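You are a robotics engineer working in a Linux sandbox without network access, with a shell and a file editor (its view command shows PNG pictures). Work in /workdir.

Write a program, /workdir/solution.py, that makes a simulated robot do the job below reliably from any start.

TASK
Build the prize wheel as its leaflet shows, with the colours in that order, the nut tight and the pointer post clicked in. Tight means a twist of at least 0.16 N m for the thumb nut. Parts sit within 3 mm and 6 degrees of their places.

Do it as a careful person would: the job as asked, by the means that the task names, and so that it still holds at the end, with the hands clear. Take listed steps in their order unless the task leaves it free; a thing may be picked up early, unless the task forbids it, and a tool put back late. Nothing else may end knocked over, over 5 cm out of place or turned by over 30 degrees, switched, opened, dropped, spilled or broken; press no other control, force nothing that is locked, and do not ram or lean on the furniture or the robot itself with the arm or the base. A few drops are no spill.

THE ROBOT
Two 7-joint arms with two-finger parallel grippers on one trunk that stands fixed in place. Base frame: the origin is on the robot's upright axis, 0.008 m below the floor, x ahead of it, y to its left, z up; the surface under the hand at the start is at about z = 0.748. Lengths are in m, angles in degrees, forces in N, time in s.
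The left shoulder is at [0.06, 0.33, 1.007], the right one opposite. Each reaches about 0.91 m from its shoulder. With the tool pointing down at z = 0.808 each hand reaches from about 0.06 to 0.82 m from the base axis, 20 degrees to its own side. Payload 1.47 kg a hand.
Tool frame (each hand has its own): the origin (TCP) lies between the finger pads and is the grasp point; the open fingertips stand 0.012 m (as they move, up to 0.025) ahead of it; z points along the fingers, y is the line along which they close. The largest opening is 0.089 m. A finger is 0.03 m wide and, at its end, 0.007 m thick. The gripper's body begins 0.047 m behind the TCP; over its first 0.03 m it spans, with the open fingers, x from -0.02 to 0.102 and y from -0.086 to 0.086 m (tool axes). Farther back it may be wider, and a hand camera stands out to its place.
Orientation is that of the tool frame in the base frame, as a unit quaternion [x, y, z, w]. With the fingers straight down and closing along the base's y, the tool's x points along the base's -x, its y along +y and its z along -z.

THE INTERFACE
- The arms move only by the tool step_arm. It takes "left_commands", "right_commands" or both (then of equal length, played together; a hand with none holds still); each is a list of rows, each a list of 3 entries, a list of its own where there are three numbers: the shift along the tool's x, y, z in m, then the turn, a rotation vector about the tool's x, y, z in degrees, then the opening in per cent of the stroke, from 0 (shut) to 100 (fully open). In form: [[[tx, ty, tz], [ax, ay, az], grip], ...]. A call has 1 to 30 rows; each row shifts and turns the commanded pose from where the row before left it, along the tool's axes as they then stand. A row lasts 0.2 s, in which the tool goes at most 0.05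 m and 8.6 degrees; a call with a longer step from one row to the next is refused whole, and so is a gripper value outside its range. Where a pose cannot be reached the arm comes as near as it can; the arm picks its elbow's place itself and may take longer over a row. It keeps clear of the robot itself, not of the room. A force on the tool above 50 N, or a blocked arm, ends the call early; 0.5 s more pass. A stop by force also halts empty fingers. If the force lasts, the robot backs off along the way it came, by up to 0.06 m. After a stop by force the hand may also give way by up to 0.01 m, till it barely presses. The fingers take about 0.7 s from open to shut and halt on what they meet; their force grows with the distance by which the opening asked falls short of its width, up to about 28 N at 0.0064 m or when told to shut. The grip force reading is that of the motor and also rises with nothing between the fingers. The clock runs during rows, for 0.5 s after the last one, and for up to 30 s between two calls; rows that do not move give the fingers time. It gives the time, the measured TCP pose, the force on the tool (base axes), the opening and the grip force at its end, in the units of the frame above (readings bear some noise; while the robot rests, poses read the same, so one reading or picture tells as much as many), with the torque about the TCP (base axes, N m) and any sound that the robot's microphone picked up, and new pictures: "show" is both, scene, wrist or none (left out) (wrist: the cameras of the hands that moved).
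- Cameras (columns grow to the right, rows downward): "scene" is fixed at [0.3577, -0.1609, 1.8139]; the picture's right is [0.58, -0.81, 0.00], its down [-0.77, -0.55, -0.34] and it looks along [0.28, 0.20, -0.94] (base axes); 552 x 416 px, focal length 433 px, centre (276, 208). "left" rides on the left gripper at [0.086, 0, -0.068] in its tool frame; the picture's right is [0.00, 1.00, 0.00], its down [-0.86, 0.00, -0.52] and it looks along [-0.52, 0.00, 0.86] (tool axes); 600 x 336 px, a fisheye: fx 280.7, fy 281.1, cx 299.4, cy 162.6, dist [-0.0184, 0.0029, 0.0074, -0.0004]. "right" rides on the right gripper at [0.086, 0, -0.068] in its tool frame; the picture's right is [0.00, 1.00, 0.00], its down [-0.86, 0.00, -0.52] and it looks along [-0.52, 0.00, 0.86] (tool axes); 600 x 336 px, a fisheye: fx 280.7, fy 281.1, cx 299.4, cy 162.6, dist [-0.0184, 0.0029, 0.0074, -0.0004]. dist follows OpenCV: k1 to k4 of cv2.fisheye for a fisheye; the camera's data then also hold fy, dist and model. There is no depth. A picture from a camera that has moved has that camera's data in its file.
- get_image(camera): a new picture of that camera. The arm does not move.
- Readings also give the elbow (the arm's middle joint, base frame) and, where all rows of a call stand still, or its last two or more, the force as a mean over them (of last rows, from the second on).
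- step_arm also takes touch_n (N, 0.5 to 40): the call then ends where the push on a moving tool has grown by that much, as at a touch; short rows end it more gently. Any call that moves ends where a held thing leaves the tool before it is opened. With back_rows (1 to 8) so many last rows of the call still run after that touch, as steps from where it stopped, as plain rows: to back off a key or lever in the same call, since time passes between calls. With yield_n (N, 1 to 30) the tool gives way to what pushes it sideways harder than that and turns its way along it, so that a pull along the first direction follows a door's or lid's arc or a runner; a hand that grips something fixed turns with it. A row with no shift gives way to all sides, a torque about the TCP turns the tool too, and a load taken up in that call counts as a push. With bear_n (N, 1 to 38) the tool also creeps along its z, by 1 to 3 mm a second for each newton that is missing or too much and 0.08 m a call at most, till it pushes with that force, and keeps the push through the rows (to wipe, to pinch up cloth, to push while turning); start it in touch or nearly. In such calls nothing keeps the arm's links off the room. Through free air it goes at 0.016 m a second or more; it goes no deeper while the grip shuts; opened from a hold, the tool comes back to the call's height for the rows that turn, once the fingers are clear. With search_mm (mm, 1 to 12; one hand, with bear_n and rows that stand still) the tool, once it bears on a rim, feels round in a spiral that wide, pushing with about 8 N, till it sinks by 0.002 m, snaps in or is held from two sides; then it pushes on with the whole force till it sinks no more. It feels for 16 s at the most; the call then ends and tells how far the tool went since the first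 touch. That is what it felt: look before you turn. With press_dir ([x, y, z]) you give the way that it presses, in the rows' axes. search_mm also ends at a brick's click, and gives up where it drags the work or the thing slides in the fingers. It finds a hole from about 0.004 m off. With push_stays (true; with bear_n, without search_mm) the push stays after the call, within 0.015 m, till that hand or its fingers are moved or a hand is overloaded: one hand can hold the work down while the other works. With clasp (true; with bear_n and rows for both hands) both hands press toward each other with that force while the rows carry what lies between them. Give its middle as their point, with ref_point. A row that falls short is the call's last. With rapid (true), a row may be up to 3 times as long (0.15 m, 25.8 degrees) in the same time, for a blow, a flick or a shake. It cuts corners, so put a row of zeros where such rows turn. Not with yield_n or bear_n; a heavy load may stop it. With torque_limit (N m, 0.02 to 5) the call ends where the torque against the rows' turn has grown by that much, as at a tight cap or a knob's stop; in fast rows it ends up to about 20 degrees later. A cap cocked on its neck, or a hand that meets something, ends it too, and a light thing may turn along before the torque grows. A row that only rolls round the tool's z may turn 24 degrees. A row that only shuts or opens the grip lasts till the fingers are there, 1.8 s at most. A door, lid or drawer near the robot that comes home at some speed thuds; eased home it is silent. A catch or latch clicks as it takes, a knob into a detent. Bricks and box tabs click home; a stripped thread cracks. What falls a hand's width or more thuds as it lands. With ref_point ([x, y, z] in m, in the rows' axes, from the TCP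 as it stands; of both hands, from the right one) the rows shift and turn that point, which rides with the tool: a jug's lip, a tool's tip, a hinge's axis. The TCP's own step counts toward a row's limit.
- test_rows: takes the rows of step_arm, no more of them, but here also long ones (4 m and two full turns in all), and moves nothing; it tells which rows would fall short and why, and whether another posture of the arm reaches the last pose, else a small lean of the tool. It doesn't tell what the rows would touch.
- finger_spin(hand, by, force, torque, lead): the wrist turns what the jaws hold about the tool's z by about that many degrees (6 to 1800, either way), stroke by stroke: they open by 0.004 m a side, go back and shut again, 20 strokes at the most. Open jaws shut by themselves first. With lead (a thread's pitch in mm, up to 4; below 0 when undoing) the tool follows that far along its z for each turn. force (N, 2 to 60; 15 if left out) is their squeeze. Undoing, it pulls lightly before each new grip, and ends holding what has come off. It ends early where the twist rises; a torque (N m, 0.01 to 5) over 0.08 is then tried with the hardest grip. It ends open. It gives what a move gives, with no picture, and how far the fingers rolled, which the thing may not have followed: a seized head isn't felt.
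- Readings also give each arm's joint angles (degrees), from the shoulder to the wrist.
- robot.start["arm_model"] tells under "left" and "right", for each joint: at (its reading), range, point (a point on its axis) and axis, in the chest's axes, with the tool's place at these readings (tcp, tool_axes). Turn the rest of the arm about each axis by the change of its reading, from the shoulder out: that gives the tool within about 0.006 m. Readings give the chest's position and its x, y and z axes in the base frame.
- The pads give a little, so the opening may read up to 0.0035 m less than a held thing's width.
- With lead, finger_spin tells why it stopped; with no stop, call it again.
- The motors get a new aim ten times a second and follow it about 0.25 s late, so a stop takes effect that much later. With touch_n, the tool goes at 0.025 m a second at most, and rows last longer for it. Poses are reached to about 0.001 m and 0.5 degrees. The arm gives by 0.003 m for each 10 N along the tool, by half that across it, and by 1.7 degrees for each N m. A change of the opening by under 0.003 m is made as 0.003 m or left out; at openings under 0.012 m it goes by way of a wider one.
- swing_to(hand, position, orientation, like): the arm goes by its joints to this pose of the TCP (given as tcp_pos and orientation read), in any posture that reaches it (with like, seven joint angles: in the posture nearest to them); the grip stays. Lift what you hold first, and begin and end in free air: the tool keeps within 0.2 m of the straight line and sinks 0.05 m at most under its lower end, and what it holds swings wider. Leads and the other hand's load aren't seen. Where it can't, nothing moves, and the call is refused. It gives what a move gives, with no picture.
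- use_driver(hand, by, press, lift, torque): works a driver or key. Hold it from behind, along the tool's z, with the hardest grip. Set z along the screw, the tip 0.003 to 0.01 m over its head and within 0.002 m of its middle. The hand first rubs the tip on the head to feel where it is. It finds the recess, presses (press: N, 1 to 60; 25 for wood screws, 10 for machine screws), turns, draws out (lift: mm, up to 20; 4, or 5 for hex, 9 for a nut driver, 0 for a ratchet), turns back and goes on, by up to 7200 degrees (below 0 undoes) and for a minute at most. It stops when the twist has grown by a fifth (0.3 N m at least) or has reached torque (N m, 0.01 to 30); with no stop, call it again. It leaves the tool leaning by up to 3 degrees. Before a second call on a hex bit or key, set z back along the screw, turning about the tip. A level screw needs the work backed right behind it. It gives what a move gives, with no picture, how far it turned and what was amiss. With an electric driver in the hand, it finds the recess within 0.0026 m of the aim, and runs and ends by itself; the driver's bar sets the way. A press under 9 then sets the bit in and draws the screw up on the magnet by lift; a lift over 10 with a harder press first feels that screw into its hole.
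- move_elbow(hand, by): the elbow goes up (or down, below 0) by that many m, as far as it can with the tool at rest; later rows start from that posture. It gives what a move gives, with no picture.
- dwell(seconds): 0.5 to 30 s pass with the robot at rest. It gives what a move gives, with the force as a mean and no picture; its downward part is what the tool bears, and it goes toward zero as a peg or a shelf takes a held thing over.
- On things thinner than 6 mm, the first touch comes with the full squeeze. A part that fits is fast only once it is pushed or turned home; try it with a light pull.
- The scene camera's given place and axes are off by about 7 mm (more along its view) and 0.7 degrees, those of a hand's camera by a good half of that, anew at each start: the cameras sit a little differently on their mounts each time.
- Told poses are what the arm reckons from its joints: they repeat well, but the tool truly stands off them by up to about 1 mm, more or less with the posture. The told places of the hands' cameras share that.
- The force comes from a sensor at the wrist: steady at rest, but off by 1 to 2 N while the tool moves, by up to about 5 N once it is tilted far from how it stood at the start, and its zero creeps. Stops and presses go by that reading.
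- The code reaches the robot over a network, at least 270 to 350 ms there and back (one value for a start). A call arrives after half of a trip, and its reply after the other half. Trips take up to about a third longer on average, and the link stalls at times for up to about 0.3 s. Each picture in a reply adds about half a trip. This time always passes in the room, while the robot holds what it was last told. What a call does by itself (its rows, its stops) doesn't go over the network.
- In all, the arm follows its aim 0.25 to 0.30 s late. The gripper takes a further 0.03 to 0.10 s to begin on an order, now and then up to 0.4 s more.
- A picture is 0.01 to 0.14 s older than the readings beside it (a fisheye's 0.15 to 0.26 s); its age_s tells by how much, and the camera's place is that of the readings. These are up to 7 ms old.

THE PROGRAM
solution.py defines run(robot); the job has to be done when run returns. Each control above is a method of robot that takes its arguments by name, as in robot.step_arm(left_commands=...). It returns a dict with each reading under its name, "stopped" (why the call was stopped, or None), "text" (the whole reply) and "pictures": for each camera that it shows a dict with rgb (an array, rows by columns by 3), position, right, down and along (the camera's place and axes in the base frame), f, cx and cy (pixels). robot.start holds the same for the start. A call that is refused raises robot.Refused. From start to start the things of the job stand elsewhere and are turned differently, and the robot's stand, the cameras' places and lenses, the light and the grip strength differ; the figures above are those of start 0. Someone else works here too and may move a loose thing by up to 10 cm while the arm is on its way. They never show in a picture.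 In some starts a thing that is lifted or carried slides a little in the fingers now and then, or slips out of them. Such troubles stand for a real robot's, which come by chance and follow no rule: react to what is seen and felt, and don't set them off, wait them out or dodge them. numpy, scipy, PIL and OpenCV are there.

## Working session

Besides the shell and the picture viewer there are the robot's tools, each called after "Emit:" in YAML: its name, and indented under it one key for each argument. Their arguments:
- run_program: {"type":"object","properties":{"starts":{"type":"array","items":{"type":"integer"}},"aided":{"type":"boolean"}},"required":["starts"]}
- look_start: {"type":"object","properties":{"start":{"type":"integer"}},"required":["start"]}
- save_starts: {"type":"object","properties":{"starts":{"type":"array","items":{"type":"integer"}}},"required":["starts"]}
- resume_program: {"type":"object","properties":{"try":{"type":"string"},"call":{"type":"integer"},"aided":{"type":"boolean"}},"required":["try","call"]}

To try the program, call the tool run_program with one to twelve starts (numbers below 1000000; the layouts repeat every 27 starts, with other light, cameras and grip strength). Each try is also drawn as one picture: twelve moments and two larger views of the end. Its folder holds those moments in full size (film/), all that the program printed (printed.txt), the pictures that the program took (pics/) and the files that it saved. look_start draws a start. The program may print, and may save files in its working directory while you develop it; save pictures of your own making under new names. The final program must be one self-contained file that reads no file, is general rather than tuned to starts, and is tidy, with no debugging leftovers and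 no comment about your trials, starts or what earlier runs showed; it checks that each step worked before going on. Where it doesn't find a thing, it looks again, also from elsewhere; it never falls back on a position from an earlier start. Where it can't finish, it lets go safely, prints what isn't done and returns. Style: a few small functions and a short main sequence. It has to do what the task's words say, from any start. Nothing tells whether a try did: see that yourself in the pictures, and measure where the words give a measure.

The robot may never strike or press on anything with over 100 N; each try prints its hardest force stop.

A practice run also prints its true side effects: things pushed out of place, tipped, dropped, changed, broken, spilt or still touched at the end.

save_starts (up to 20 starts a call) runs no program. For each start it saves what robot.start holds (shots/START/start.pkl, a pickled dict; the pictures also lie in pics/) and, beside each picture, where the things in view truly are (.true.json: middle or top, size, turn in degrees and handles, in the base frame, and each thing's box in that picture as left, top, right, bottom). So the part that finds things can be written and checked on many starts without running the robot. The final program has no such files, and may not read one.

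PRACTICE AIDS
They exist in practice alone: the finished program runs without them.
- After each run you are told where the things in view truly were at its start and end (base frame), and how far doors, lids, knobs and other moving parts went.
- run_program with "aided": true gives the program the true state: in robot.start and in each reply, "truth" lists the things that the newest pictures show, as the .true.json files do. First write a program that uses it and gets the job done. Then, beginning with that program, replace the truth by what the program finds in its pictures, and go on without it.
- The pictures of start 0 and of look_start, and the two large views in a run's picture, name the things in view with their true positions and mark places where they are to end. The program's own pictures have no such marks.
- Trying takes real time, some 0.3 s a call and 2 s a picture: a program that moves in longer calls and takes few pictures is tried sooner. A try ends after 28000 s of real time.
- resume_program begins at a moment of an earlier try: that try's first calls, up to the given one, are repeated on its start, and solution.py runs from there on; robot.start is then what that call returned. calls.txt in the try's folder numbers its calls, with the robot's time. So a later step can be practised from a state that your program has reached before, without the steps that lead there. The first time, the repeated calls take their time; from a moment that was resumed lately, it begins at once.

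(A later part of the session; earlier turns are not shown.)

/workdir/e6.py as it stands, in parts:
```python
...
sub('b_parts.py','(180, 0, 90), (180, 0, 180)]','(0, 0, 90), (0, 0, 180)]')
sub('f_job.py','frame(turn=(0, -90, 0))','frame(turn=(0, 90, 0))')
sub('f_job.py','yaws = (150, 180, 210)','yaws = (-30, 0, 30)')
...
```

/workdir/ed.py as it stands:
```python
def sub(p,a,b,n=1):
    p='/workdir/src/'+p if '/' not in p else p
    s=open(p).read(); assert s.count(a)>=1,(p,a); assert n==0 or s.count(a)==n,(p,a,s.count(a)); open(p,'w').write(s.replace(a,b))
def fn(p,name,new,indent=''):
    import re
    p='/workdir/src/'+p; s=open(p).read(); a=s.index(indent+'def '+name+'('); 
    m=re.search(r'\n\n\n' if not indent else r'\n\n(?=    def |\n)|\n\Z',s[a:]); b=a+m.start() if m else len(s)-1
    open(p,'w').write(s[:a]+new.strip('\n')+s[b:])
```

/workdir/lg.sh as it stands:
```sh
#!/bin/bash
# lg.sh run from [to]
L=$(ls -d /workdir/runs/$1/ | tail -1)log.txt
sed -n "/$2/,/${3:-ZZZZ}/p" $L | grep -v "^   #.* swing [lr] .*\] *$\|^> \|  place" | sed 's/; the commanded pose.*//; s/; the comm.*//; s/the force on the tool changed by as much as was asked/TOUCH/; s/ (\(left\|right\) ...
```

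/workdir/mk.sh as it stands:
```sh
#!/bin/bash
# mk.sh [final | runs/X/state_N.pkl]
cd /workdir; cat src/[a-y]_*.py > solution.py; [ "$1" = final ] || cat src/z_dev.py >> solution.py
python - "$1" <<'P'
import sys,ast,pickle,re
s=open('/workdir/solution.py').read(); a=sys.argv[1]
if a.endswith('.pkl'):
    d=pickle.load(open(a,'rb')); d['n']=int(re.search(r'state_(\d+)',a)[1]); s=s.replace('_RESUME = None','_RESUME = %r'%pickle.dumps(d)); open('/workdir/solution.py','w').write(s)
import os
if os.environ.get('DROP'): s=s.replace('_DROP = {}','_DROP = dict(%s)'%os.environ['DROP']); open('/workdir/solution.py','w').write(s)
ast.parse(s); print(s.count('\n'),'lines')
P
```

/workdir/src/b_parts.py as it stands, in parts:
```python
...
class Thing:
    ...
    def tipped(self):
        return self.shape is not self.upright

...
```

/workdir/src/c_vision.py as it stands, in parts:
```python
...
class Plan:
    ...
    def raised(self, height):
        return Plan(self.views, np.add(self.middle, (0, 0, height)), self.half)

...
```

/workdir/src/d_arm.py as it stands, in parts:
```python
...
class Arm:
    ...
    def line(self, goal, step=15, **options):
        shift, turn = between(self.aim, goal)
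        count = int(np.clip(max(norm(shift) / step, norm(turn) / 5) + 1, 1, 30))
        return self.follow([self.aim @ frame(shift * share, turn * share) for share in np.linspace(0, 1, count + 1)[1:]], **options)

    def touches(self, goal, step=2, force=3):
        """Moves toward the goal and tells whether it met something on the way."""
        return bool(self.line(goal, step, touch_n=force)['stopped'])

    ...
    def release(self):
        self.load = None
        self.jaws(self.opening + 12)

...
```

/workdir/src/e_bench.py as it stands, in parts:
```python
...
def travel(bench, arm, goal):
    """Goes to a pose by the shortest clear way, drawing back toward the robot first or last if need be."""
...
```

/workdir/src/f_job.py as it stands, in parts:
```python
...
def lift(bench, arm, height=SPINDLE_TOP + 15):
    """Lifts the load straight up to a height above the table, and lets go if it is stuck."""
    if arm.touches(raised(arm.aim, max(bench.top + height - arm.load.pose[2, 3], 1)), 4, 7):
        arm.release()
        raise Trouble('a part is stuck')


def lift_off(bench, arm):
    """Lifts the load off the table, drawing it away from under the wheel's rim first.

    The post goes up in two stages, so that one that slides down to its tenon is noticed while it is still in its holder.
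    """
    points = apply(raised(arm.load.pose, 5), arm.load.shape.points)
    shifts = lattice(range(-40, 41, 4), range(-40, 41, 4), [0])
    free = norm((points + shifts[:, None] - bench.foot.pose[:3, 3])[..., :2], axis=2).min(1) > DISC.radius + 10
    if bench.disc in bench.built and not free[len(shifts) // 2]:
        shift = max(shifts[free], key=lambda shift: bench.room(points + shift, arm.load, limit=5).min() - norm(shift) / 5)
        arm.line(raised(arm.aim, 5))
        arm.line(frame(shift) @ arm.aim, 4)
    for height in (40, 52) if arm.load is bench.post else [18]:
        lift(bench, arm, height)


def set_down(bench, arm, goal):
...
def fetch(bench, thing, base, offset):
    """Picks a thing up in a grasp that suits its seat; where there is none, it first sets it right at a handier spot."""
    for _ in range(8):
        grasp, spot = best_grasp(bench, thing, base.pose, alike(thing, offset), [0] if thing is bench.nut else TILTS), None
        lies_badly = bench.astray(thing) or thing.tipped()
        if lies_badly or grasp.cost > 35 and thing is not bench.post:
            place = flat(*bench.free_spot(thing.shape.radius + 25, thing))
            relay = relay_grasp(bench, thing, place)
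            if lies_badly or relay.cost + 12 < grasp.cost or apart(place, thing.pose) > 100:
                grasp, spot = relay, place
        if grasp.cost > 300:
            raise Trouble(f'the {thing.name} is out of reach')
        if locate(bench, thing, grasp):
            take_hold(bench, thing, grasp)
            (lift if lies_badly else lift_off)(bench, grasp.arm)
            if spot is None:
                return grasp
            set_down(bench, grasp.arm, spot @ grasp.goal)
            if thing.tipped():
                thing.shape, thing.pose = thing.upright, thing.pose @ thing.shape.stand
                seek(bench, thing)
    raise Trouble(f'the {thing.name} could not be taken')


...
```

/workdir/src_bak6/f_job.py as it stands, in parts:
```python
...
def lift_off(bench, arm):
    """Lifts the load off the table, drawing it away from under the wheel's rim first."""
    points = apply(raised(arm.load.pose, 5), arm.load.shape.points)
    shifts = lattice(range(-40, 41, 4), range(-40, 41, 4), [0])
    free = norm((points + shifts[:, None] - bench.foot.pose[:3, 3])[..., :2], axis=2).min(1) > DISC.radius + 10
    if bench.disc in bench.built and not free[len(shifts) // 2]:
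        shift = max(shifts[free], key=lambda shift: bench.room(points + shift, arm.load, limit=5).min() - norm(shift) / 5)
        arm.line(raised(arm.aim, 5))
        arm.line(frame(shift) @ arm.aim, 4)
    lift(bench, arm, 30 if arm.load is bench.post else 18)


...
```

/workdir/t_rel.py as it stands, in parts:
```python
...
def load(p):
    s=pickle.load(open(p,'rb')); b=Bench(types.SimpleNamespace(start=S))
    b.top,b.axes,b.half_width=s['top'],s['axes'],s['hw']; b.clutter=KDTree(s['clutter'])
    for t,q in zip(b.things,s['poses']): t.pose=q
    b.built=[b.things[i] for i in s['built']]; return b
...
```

Emit:
resume_program:
  try: "054_start237508"
  call: 348

```text
start 237508: the program ran to its end; ended at 1013 s after 59 calls; force stops 0; side effects: none; picture: runs/056_start237508/film.png
truly, at the start (base frame, m): spindle foot middle [0.682, 0.06, 0.778], turned -88.0 degrees; thrust bearing middle [0.784, 0.169, 0.748], turned 91.0 degrees; ribbed disc middle [0.545, -0.173, 0.757], turned 170.0 degrees; red prize wedge middle [0.687, 0.29, 0.756], turned 92.0 degrees; yellow prize wedge middle [0.541, 0.361, 0.756], turned -97.0 degrees; blue prize wedge middle [0.485, 0.094, 0.756], turned 58.0 degrees; green prize wedge middle [0.65, 0.504, 0.756], turned 54.0 degrees; red prize wedge middle [0.693, 0.203, 0.756], turned -84.0 degrees; yellow prize wedge middle [0.543, 0.463, 0.756], turned -176.0 degrees; blue prize wedge middle [0.728, 0.378, 0.756], turned -81.0 degrees; green prize wedge middle [0.569, 0.24, 0.756], turned 93.0 degrees; hub cover middle [0.779, 0.256, 0.752], turned 103.0 degrees; red pointer middle [0.884, -0.193, 0.751], turned -158.0 degrees; thumb nut middle [0.491, 0.187, 0.751], turned -55.0 degrees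; pointer post middle [0.791, -0.046, 0.782], turned -88.0 degrees
truly, at the end (base frame, m): spindle foot middle [0.681, 0.06, 0.778], turned -88.0 degrees; ribbed disc middle [0.65, 0.059, 0.783], turned -178.0 degrees; red prize wedge middle [0.59, 0.057, 0.787], turned 92.0 degrees; yellow prize wedge middle [0.692, 0.103, 0.787], turned -43.0 degrees; blue prize wedge middle [0.648, 0.12, 0.787], turned 2.0 degrees; green prize wedge middle [0.695, 0.018, 0.787], turned -133.0 degrees; red prize wedge middle [0.71, 0.061, 0.787], turned -88.0 degrees; yellow prize wedge middle [0.609, 0.014, 0.787], turned 138.0 degrees; blue prize wedge middle [0.653, -0.002, 0.787], turned -178.0 degrees; green prize wedge middle [0.606, 0.1, 0.787], turned 47.0 degrees; hub cover middle [0.65, 0.058, 0.791], turned 105.0 degrees; red pointer middle [0.884, -0.193, 0.751], turned -158.0 degrees; thumb nut middle [0.651, 0.059, 0.809], turned 86.0 degrees; pointer post middle [0.778, 0.064, 0.786], turned 92.0 degrees; blue plug middle [0.377, 0.635, 0.749], turned -178.0 degrees; red plug middle [0.464, 0.643, 0.75], turned -178.0 degrees
# 327 Mishap: the hand met something above the post
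# 347 Mishap: the left arm has no clear way
# 348 Mishap: the left arm has no clear way
calls 372 cpu 14
```

```bash
cd /workdir && ./mk.sh final; W=150 ./lg.sh "056*" "seek post" | grep -v "fit disc 10" | head -50
```

```text
1349 lines
# 318 897.7 l 2 show: wrist [661.9 56.5 943.6] F [-0.6, 0.3, 0.1] Tz 0.03 w 88.9 [stops so far: 1]
# 320 900.5 l 2 show: wrist [693.5 141. 943.4] F [-0.5, 0.2, 0.1] Tz 0.03 w 88.9 [stops so far: 1]
 FIND post True shape 0 [781.9 63.1 20.5] 2 lean 40 [(0.72, 0, 20), (0.4, 2, 14), (0.36, 2, 21), (0.34, 2, 34)]
< best_grasp post 22.2 (left, 0, 20) cpu 0.0
# 324 910.8 l 2 show: wrist [721.7 60.4 883.2] F [-0.8, 0.0, -0.3] Tz 0.08 w 67.5 [stops so far: 1]
 fit post 1 0.78 [-0.4 0.7 0. ] [-0. 0. -0.] at [781.6 63.8 763.4] 2.0 
< locate post True
# 325 912.8 l 5 touch_n: 6 [742.8 61.9 888. ] F [-0.7, 0.1, -0.1] Tz 0.06 w 31.7 [stops so far: 1]
# 326 917.5 l 20 touch_n: 5 [743.9 61.7 822.9] F [-0.7, 0.5, 0.1] Tz 0.03 w 31.7 [stops so far: 1, row 19: TOUCH
# 327 919.2 l 4 [744. 61.7 872.3] F [-0.7, -0.2, -0.1] Tz 0.11 w 31.7 [stops so far: 1]
< best_grasp spot 12.3 (left, -15, 30) cpu 0.1
! TROUBLE take_hold post the hand met something above the post
# 328 920.6 l 1 [744.3 61.9 872.9] F [-0.5, 0.2, -0.1] Tz 0.06 w 43.6 [stops so far: 1]
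# 329 922.2 l 4 [743.3 62.2 933.1] F [-0.6, 0.3, -0.5] Tz 0.04 w 43.6 [stops so far: 1]
# 330 923.7 l 1 [743.8 62.2 933. ] F [-0.8, 0.3, -0.3] Tz 0.05 w 88.4 [stops so far: 1]
# 333 928.3 l 2 show: wrist [622.3 70.4 943.4] F [-0.7, 0.1, -0.2] Tz 0.04 w 88.4 [stops so far: 1]
 fit foot 3 0.71 [-0. 0. 0.] [ 0. 0. -0.] at [650.2 58.6 743.2] 2.0 
# 335 932.2 l 2 show: wrist [662.7 58.7 943.2] F [-0.5, 0.2, -0.1] Tz 0.04 w 88.4 [stops so far: 1]
# 337 936.5 l 2 show: wrist [694.3 143.6 943. ] F [-0.7, 0.3, -0.1] Tz 0.03 w 88.4 [stops so far: 1]
 FIND post True shape 0 [782.7 63.3 19.1] 2 lean 40 [(0.73, 0, 20), (0.38, 2, 21), (0.38, 1, 34), (0.34, 2, 34)]
< best_grasp post 33.5 (left, 180, 30) cpu 0.0
# 340 947.2 l 2 show: wrist [740.5 61.1 896. ] F [-0.6, 0.3, -0.2] Tz 0.02 w 68.4 [stops so far: 1]
 fit post 1 0.67 [0.8 0. 0. ] [ 0. -0. -0.] at [783.3 63.3 762.8] 2.0 
< locate post True
# 341 949.2 l 2 touch_n: 6 [745.6 61.8 889.4] F [-0.5, 0.2, 0.1] Tz 0.02 w 31.7 [stops so far: 1]
# 342 954.0 l 20 touch_n: 5 [744.9 61.3 811.3] F [-0.4, -0.5, -0.1] Tz 0.05 w 31.7 [stops so far: 1]
# 343 955.3 l 1 [745.1 61.4 811.7] F [-0.7, 0.3, -0.1] Tz 0.03 w 18.0 [stops so far: 1]
# 344 956.4 l 1 [744.8 61.5 816.2] F [-0.6, 0.2, -0.5] Tz 0.0 w 18.0 [stops so far: 1]
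# 345 959.8 l 8 [773.8 61.9 817.1] F [-0.4, 0.1, -0.4] Tz 0.03 w 18.0 [stops so far: 1]
# 346 961.5 l 4 touch_n: 7 [773.7 61.9 820.1] F [-0.8, 0.4, -0.4] Tz 0.01 w 18.0 [left hand out of reach, approached as far as the arm can: row 2 (row
# 347 963.7 l 6 touch_n: 7 [772.7 62.7 842.8] F [-0.3, 0.1, -0.6] Tz 0.02 w 18.0 [stops so far: 1]
< fetch post foot 33.5 (left, 180, 30) cpu 0.1
! TROUBLE bring foot the left arm has no clear way
# 348 965.9 l 9 touch_n: 7 [772. 63. 846.6] F [-0.4, 0.1, -0.5] Tz 0.02 w 18.0 [left hand out of reach, approached as far as the arm can: row 2 (row 2
! TROUBLE bring foot the left arm has no clear way
# 349 969.1 l 8 touch_n: 7 [770.5 63.5 869.8] F [-0.4, 0.3, -0.6] Tz 0.02 w 18.0 [left hand out of reach, approached as far as the arm can: row 7 (row
# 358 987.7 l 22 touch_n: 3 [773.6 56.5 827.1] F [-0.3, 0.2, 0.4] Tz 0.02 w 18.0 [stops so far: 1, row 18: TOUCH
# 359 989.0 l 2 [772.6 56.7 849. ] F [-0.1, 0.4, -0.6] Tz 0.01 w 18.0 [stops so far: 1]
# 361 991.4 l 2 show: wrist [773.1 62.6 848.9] F [-0.2, 0.2, -0.6] Tz 0.03 w 18.0 [stops so far: 1]
 fit post 1 0.72 [-0.4 0.2 -0.3] [-0. -0.2 -0. ] at [775.7 63.2 787.7] -178.1 
 fit foot 3 0.6 [ 1.2 -0. 0. ] [0. 0. 0.1] at [651.4 58.6 743.2] 2.1 
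# 362 993.1 l 3 touch_n: 5 [774.6 62.8 836.1] F [-0.4, 0.2, -0.5] Tz 0.03 w 18.0 [stops so far: 1]
# 363 997.1 l 15 touch_n: 3 [774.7 62.6 812.2] F [-0.6, 0.2, 0.1] Tz 0.02 w 18.0 [stops so far: 1, row 15: TOUCH
# 364 1000.0 l 10 bear_n: 20, yield_n: 1.5 [773.9 62.8 810.9] F [0.8, 0.6, 17.6] Tz 0.08 w 18.0 [heard: snap, stops so far: 1]
# 366 1002.4 l 1 [773.9 62.8 810.8] F [-0.3, 0.0, 0.1] Tz 0.05 w 29.9 [stops so far: 1]
# 367 1004.0 l 4 [774. 63.1 841.7] F [-0.2, 0.0, -0.4] Tz 0.04 w 29.9 [stops so far: 1]
# 368 1005.6 l 3 [760.9 62.7 891.7] F [-0.4, 0.3, 0.2] Tz 0.03 w 88.9 [stops so far: 1]
# 369 1006.9 l 2 show: wrist [761. 62.7 891.8] F [-0.5, 0.2, 0.0] Tz 0.03 w 88.9 [stops so far: 1]
 fit foot 3 0.6 [0.7 0.1 0. ] [0. 0. 0.1] at [652.1 58.7 743.2] 2.2 
 fit post 1 0.67 [-0.6 0. 0. ] [0. 0. 0.] at [777.1 63.5 751.2] 2.2 
```

```bash
cd /workdir && python - <<'E'
from ed import sub, fn
sub('f_job.py', "    for height in (40, 52) if arm.load is bench.post else [18]:\n        lift(bench, arm, height)", '''    lift(bench, arm, 18)


def lift_post(bench, arm):
    """Lifts in two stages, so that a post that slides down to its tenon is noticed while it is still in its holder."""
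    lift(bench, arm, 40)
    lift(bench, arm, 52)''')
sub('f_job.py', '''"""Lifts the load off the table, drawing it away from under the wheel's rim first.

    The post goes up in two stages, so that one that slides down to its tenon is noticed while it is still in its holder.
    """''', '''"""Lifts the load off the table, drawing it away from under the wheel's rim first."""''')
sub('f_job.py', "(lift if lies_badly else lift_off)(bench, grasp.arm)", "(lift if lies_badly else lift_post if thing is bench.post else lift_off)(bench, grasp.arm)")
E
W=140 ./lg.sh "054_start542977" "assemble pointer" | grep -v "fit disc 10\|fit foot\|wedge 1\|show: wrist\|< best_grasp" | head -90
```

```text
< relay_grasp pointer 86.1 (right, -72, 50) cpu 0.2
 fit pointer 1 0.75 [ 0.8 -0.3 0. ] [0. 0. 1.5] at [ 906.2 -232.4 734.7] 49.5 
< locate pointer True
# 405 1056.7 r 12 touch_n: 6 [ 897.3 -229.5 791.9] F [-0.8, -0.7, -0.1] Tz 0.1 w 35.6 
# 406 1058.8 r 6 touch_n: 5 [ 896.7 -229.2 769.2] F [-0.5, -0.4, 0.3] Tz 0.07 w 35.6 
# 407 1060.5 r 1 [ 896.8 -228.9 769.8] F [-0.7, -0.7, 0.9] Tz 0.12 w 22.0 
# 408 1062.5 r 5 touch_n: 7 [ 897. -228.9 786.4] F [-1.0, -0.8, -0.4] Tz 0.12 w 22.0 
! TROUBLE set_down right the pointer slipped out
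# 412 1069.3 r 1 [ 681.5 -133.6 850.1] F [-0.6, -0.3, -0.1] Tz 0.05 w 12.0 
# 413 1071.3 r 5 [ 681.6 -133.3 910.2] F [-0.8, -0.1, 0.3] Tz 0.02 w 12.0 
# 414 1073.0 r 1 [ 681.7 -133.4 910. ] F [-0.8, -0.4, 0.3] Tz 0.05 w 88.8 
 FIND pointer False shape 0 [ 692.1 -136.7 83.3] 75 lean 1 [(0.44, 1, 16), (0.44, 1, 7), (0.44, 1, 6), (0.41, 1, 16)]
 FIND pointer True shape 1 [ 710. -140.2 0. ] 148 lean 0 [(0.45, 1, 7), (0.45, 1, 6), (0.44, 1, 16), (0.44, 1, 0)]
 FIND pointer True shape 1 [ 708.8 -141.4 0. ] 148 lean 0 [(0.47, 1, 7), (0.44, 1, 16), (0.44, 1, 6), (0.39, 1, 0)]
< relay_grasp pointer 12.5 (right, 180, 0) cpu 0.0
 fit pointer 1 0.52 [ 0.4 -0.3 0. ] [ 0. 0. -0.] at [ 708.6 -141. 734.7] 148.2 
< locate pointer True
# 449 1202.3 r 9 touch_n: 6 [ 708.5 -141.3 795.9] F [-0.8, -0.5, 0.4] Tz 0.0 w 70.8 
# 450 1205.4 r 11 touch_n: 5 [ 708.8 -141. 755.1] F [-0.3, -0.8, 0.4] Tz 0.0 w 70.8 
# 451 1207.3 r 1 [ 708.7 -140.9 755.6] F [-0.3, -0.9, 0.3] Tz 0.0 w 62.8 
# 452 1212.6 r 22 touch_n: 7 [ 708.4 -141. 841.3] F [-0.4, -0.3, 0.0] Tz -0.01 w 62.8 
# 459 1228.8 r 30 touch_n: 3 [390.2 70.5 755.7] F [-0.3, -0.6, 0.9] Tz -0.01 w 62.8 [row 28: TOUCH
# 460 1230.2 r 1 [390.1 70.4 755.7] F [-0.3, -0.6, 0.4] Tz -0.01 w 74.4 
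# 461 1231.9 r 4 [389.5 70.4 806. ] F [-0.7, -0.6, 0.9] Tz -0.01 w 74.4 
 FIND pointer False shape 0 [403.8 85.9 12.1] -120 lean 90 [(0.54, 1, 16), (0.53, 1, 9), (0.44, 1, 24), (0.43, 1, 6)]
 FIND pointer True shape 1 [389.4 68.1 0. ] -30 lean 0 [(0.43, 1, 16), (0.43, 1, 6), (0.42, 1, 0), (0.35, 2, 6)]
 FIND pointer True shape 1 [390.6 70.2 0. ] -30 lean 0 [(0.5, 1, 16), (0.48, 1, 0), (0.47, 1, 6), (0.44, 3, 19)]
< relay_grasp pointer 67.8 (right, 180, -30) cpu 0.0
 fit pointer 1 0.49 [ 0.3 -1. 0. ] [0. 0. 0.] at [390.4 69.2 734.7] -29.6 
< locate pointer True
# 503 1376.7 r 9 touch_n: 6 [390.2 69. 801.5] F [-0.8, -0.7, 0.5] Tz 0.07 w 70.4 
# 504 1379.8 r 11 touch_n: 5 [390.3 68.9 760.9] F [-0.9, -0.7, 0.9] Tz 0.08 w 70.4 
# 505 1382.6 r 1 [390.1 68.7 760.9] F [-0.7, -0.8, 0.8] Tz 0.08 w 63.2 
# 506 1388.0 r 22 touch_n: 7 [390.5 69.2 844.2] F [-0.3, -1.1, 0.2] Tz 0.08 w 63.2 
# 516 1408.0 r 30 touch_n: 3 [371.5 52.1 758. ] F [-0.1, -0.7, 1.0] Tz 0.02 w 62.8 [row 22: TOUCH
# 517 1409.4 r 1 [371.5 52. 758. ] F [-0.5, -0.6, 0.7] Tz 0.0 w 74.4 
# 518 1411.1 r 4 [370.4 51.9 808.2] F [-0.3, -1.1, 0.4] Tz 0.07 w 74.4 
! TROUBLE seek pointer the right arm has no clear way
# 519 1412.7 r 1 [370.5 51.9 807.8] F [-0.2, -0.8, 0.3] Tz 0.04 w 86.4 
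# 520 1414.7 r 5 [370.9 51. 867.2] F [-0.5, -1.1, 0.2] Tz 0.04 w 86.4 
 FIND pointer True shape 0 [389.8 43.5 0. ] 127 lean 0 [(0.72, 0, 16), (0.71, 0, 17), (0.71, 0, 17), (0.71, 0, 17)]
 fit pointer 1 0.72 [2.3 0.3 0. ] [0. 0. 1.1] at [389.8 42.6 734.7] 127.1 
< locate pointer True
# 538 1469.9 r 13 touch_n: 6 [389.8 43.5 785.3] F [-0.7, -0.8, 0.7] Tz 0.0 w 37.6 
# 539 1472.0 r 6 touch_n: 5 [390.2 43.7 762.3] F [-0.3, -0.6, 1.1] Tz 0.0 w 37.6 
# 540 1473.6 r 1 [390.1 43.5 762.2] F [-0.1, -0.7, 1.1] Tz 0.0 w 24.0 
# 541 1475.5 r 5 touch_n: 7 [389.8 43.5 780.2] F [-0.8, -0.5, 0.6] Tz -0.01 w 24.0 
< fetch pointer foot 7.9 (right, 0, 0) cpu 0.7
 fit pointer 1 0.6 [-0.8 -1. 0. ] [0. 0. 0.] at [410.2 -13.2 833.8] 3.3 
# 548 1486.7 r 3 touch_n: 5 [411.4 -11.7 847.7] F [-0.6, -0.5, 0.9] Tz 0.0 w 24.0 
# 549 1489.0 r 14 touch_n: 3 [412.1 -11.3 839.1] F [-0.9, -1.2, 0.9] Tz 0.0 w 24.0 [row 7: TOUCH
# 550 1496.6 r 10 bear_n: 4, search_mm: 3 [410.3 -12.3 826.3] F [-0.4, -0.2, 1.2] Tz 0.0 w 24.0 [went: [-0.0018, -0.0009, -0.0128], row 10: 
# 551 1497.9 r 1 [410.3 -12.3 826.3] F [-0.4, -0.6, 0.5] Tz 0.0 w 36.4 
# 552 1499.7 r 4 [409.8 -12.5 855.9] F [-0.5, -0.7, 0.6] Tz -0.01 w 36.4 
# 553 1501.2 r 3 [410.5 -13. 911. ] F [-0.8, -0.1, 0.2] Tz 0.0 w 88.4 
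 fit pointer 1 0.67 [-0.9 -0.1 0. ] [ 0. 0. -0.2] at [410.1 -12.2 798.7] 3.0 
```

```bash
cd /workdir && python - <<'E'
from ed import sub, fn
fn('f_job.py','set_down','''def set_down(bench, arm, goal):
    thing, height = arm.load, 85 if arm.load.tipped() else 30
    travel(bench, arm, raised(goal @ inv(arm.hold), height))
    arm.touches(raised(goal @ inv(arm.hold), -15), 3)
    arm.release()
    thing.pose = goal
    arm.line(raised(arm.aim, height + 25))
''')
E
./mk.sh final; python lint.py; cp -r src src_bak7; ./mk.sh
```

```text
1351 lines
unused set()
long []
1501 lines
```

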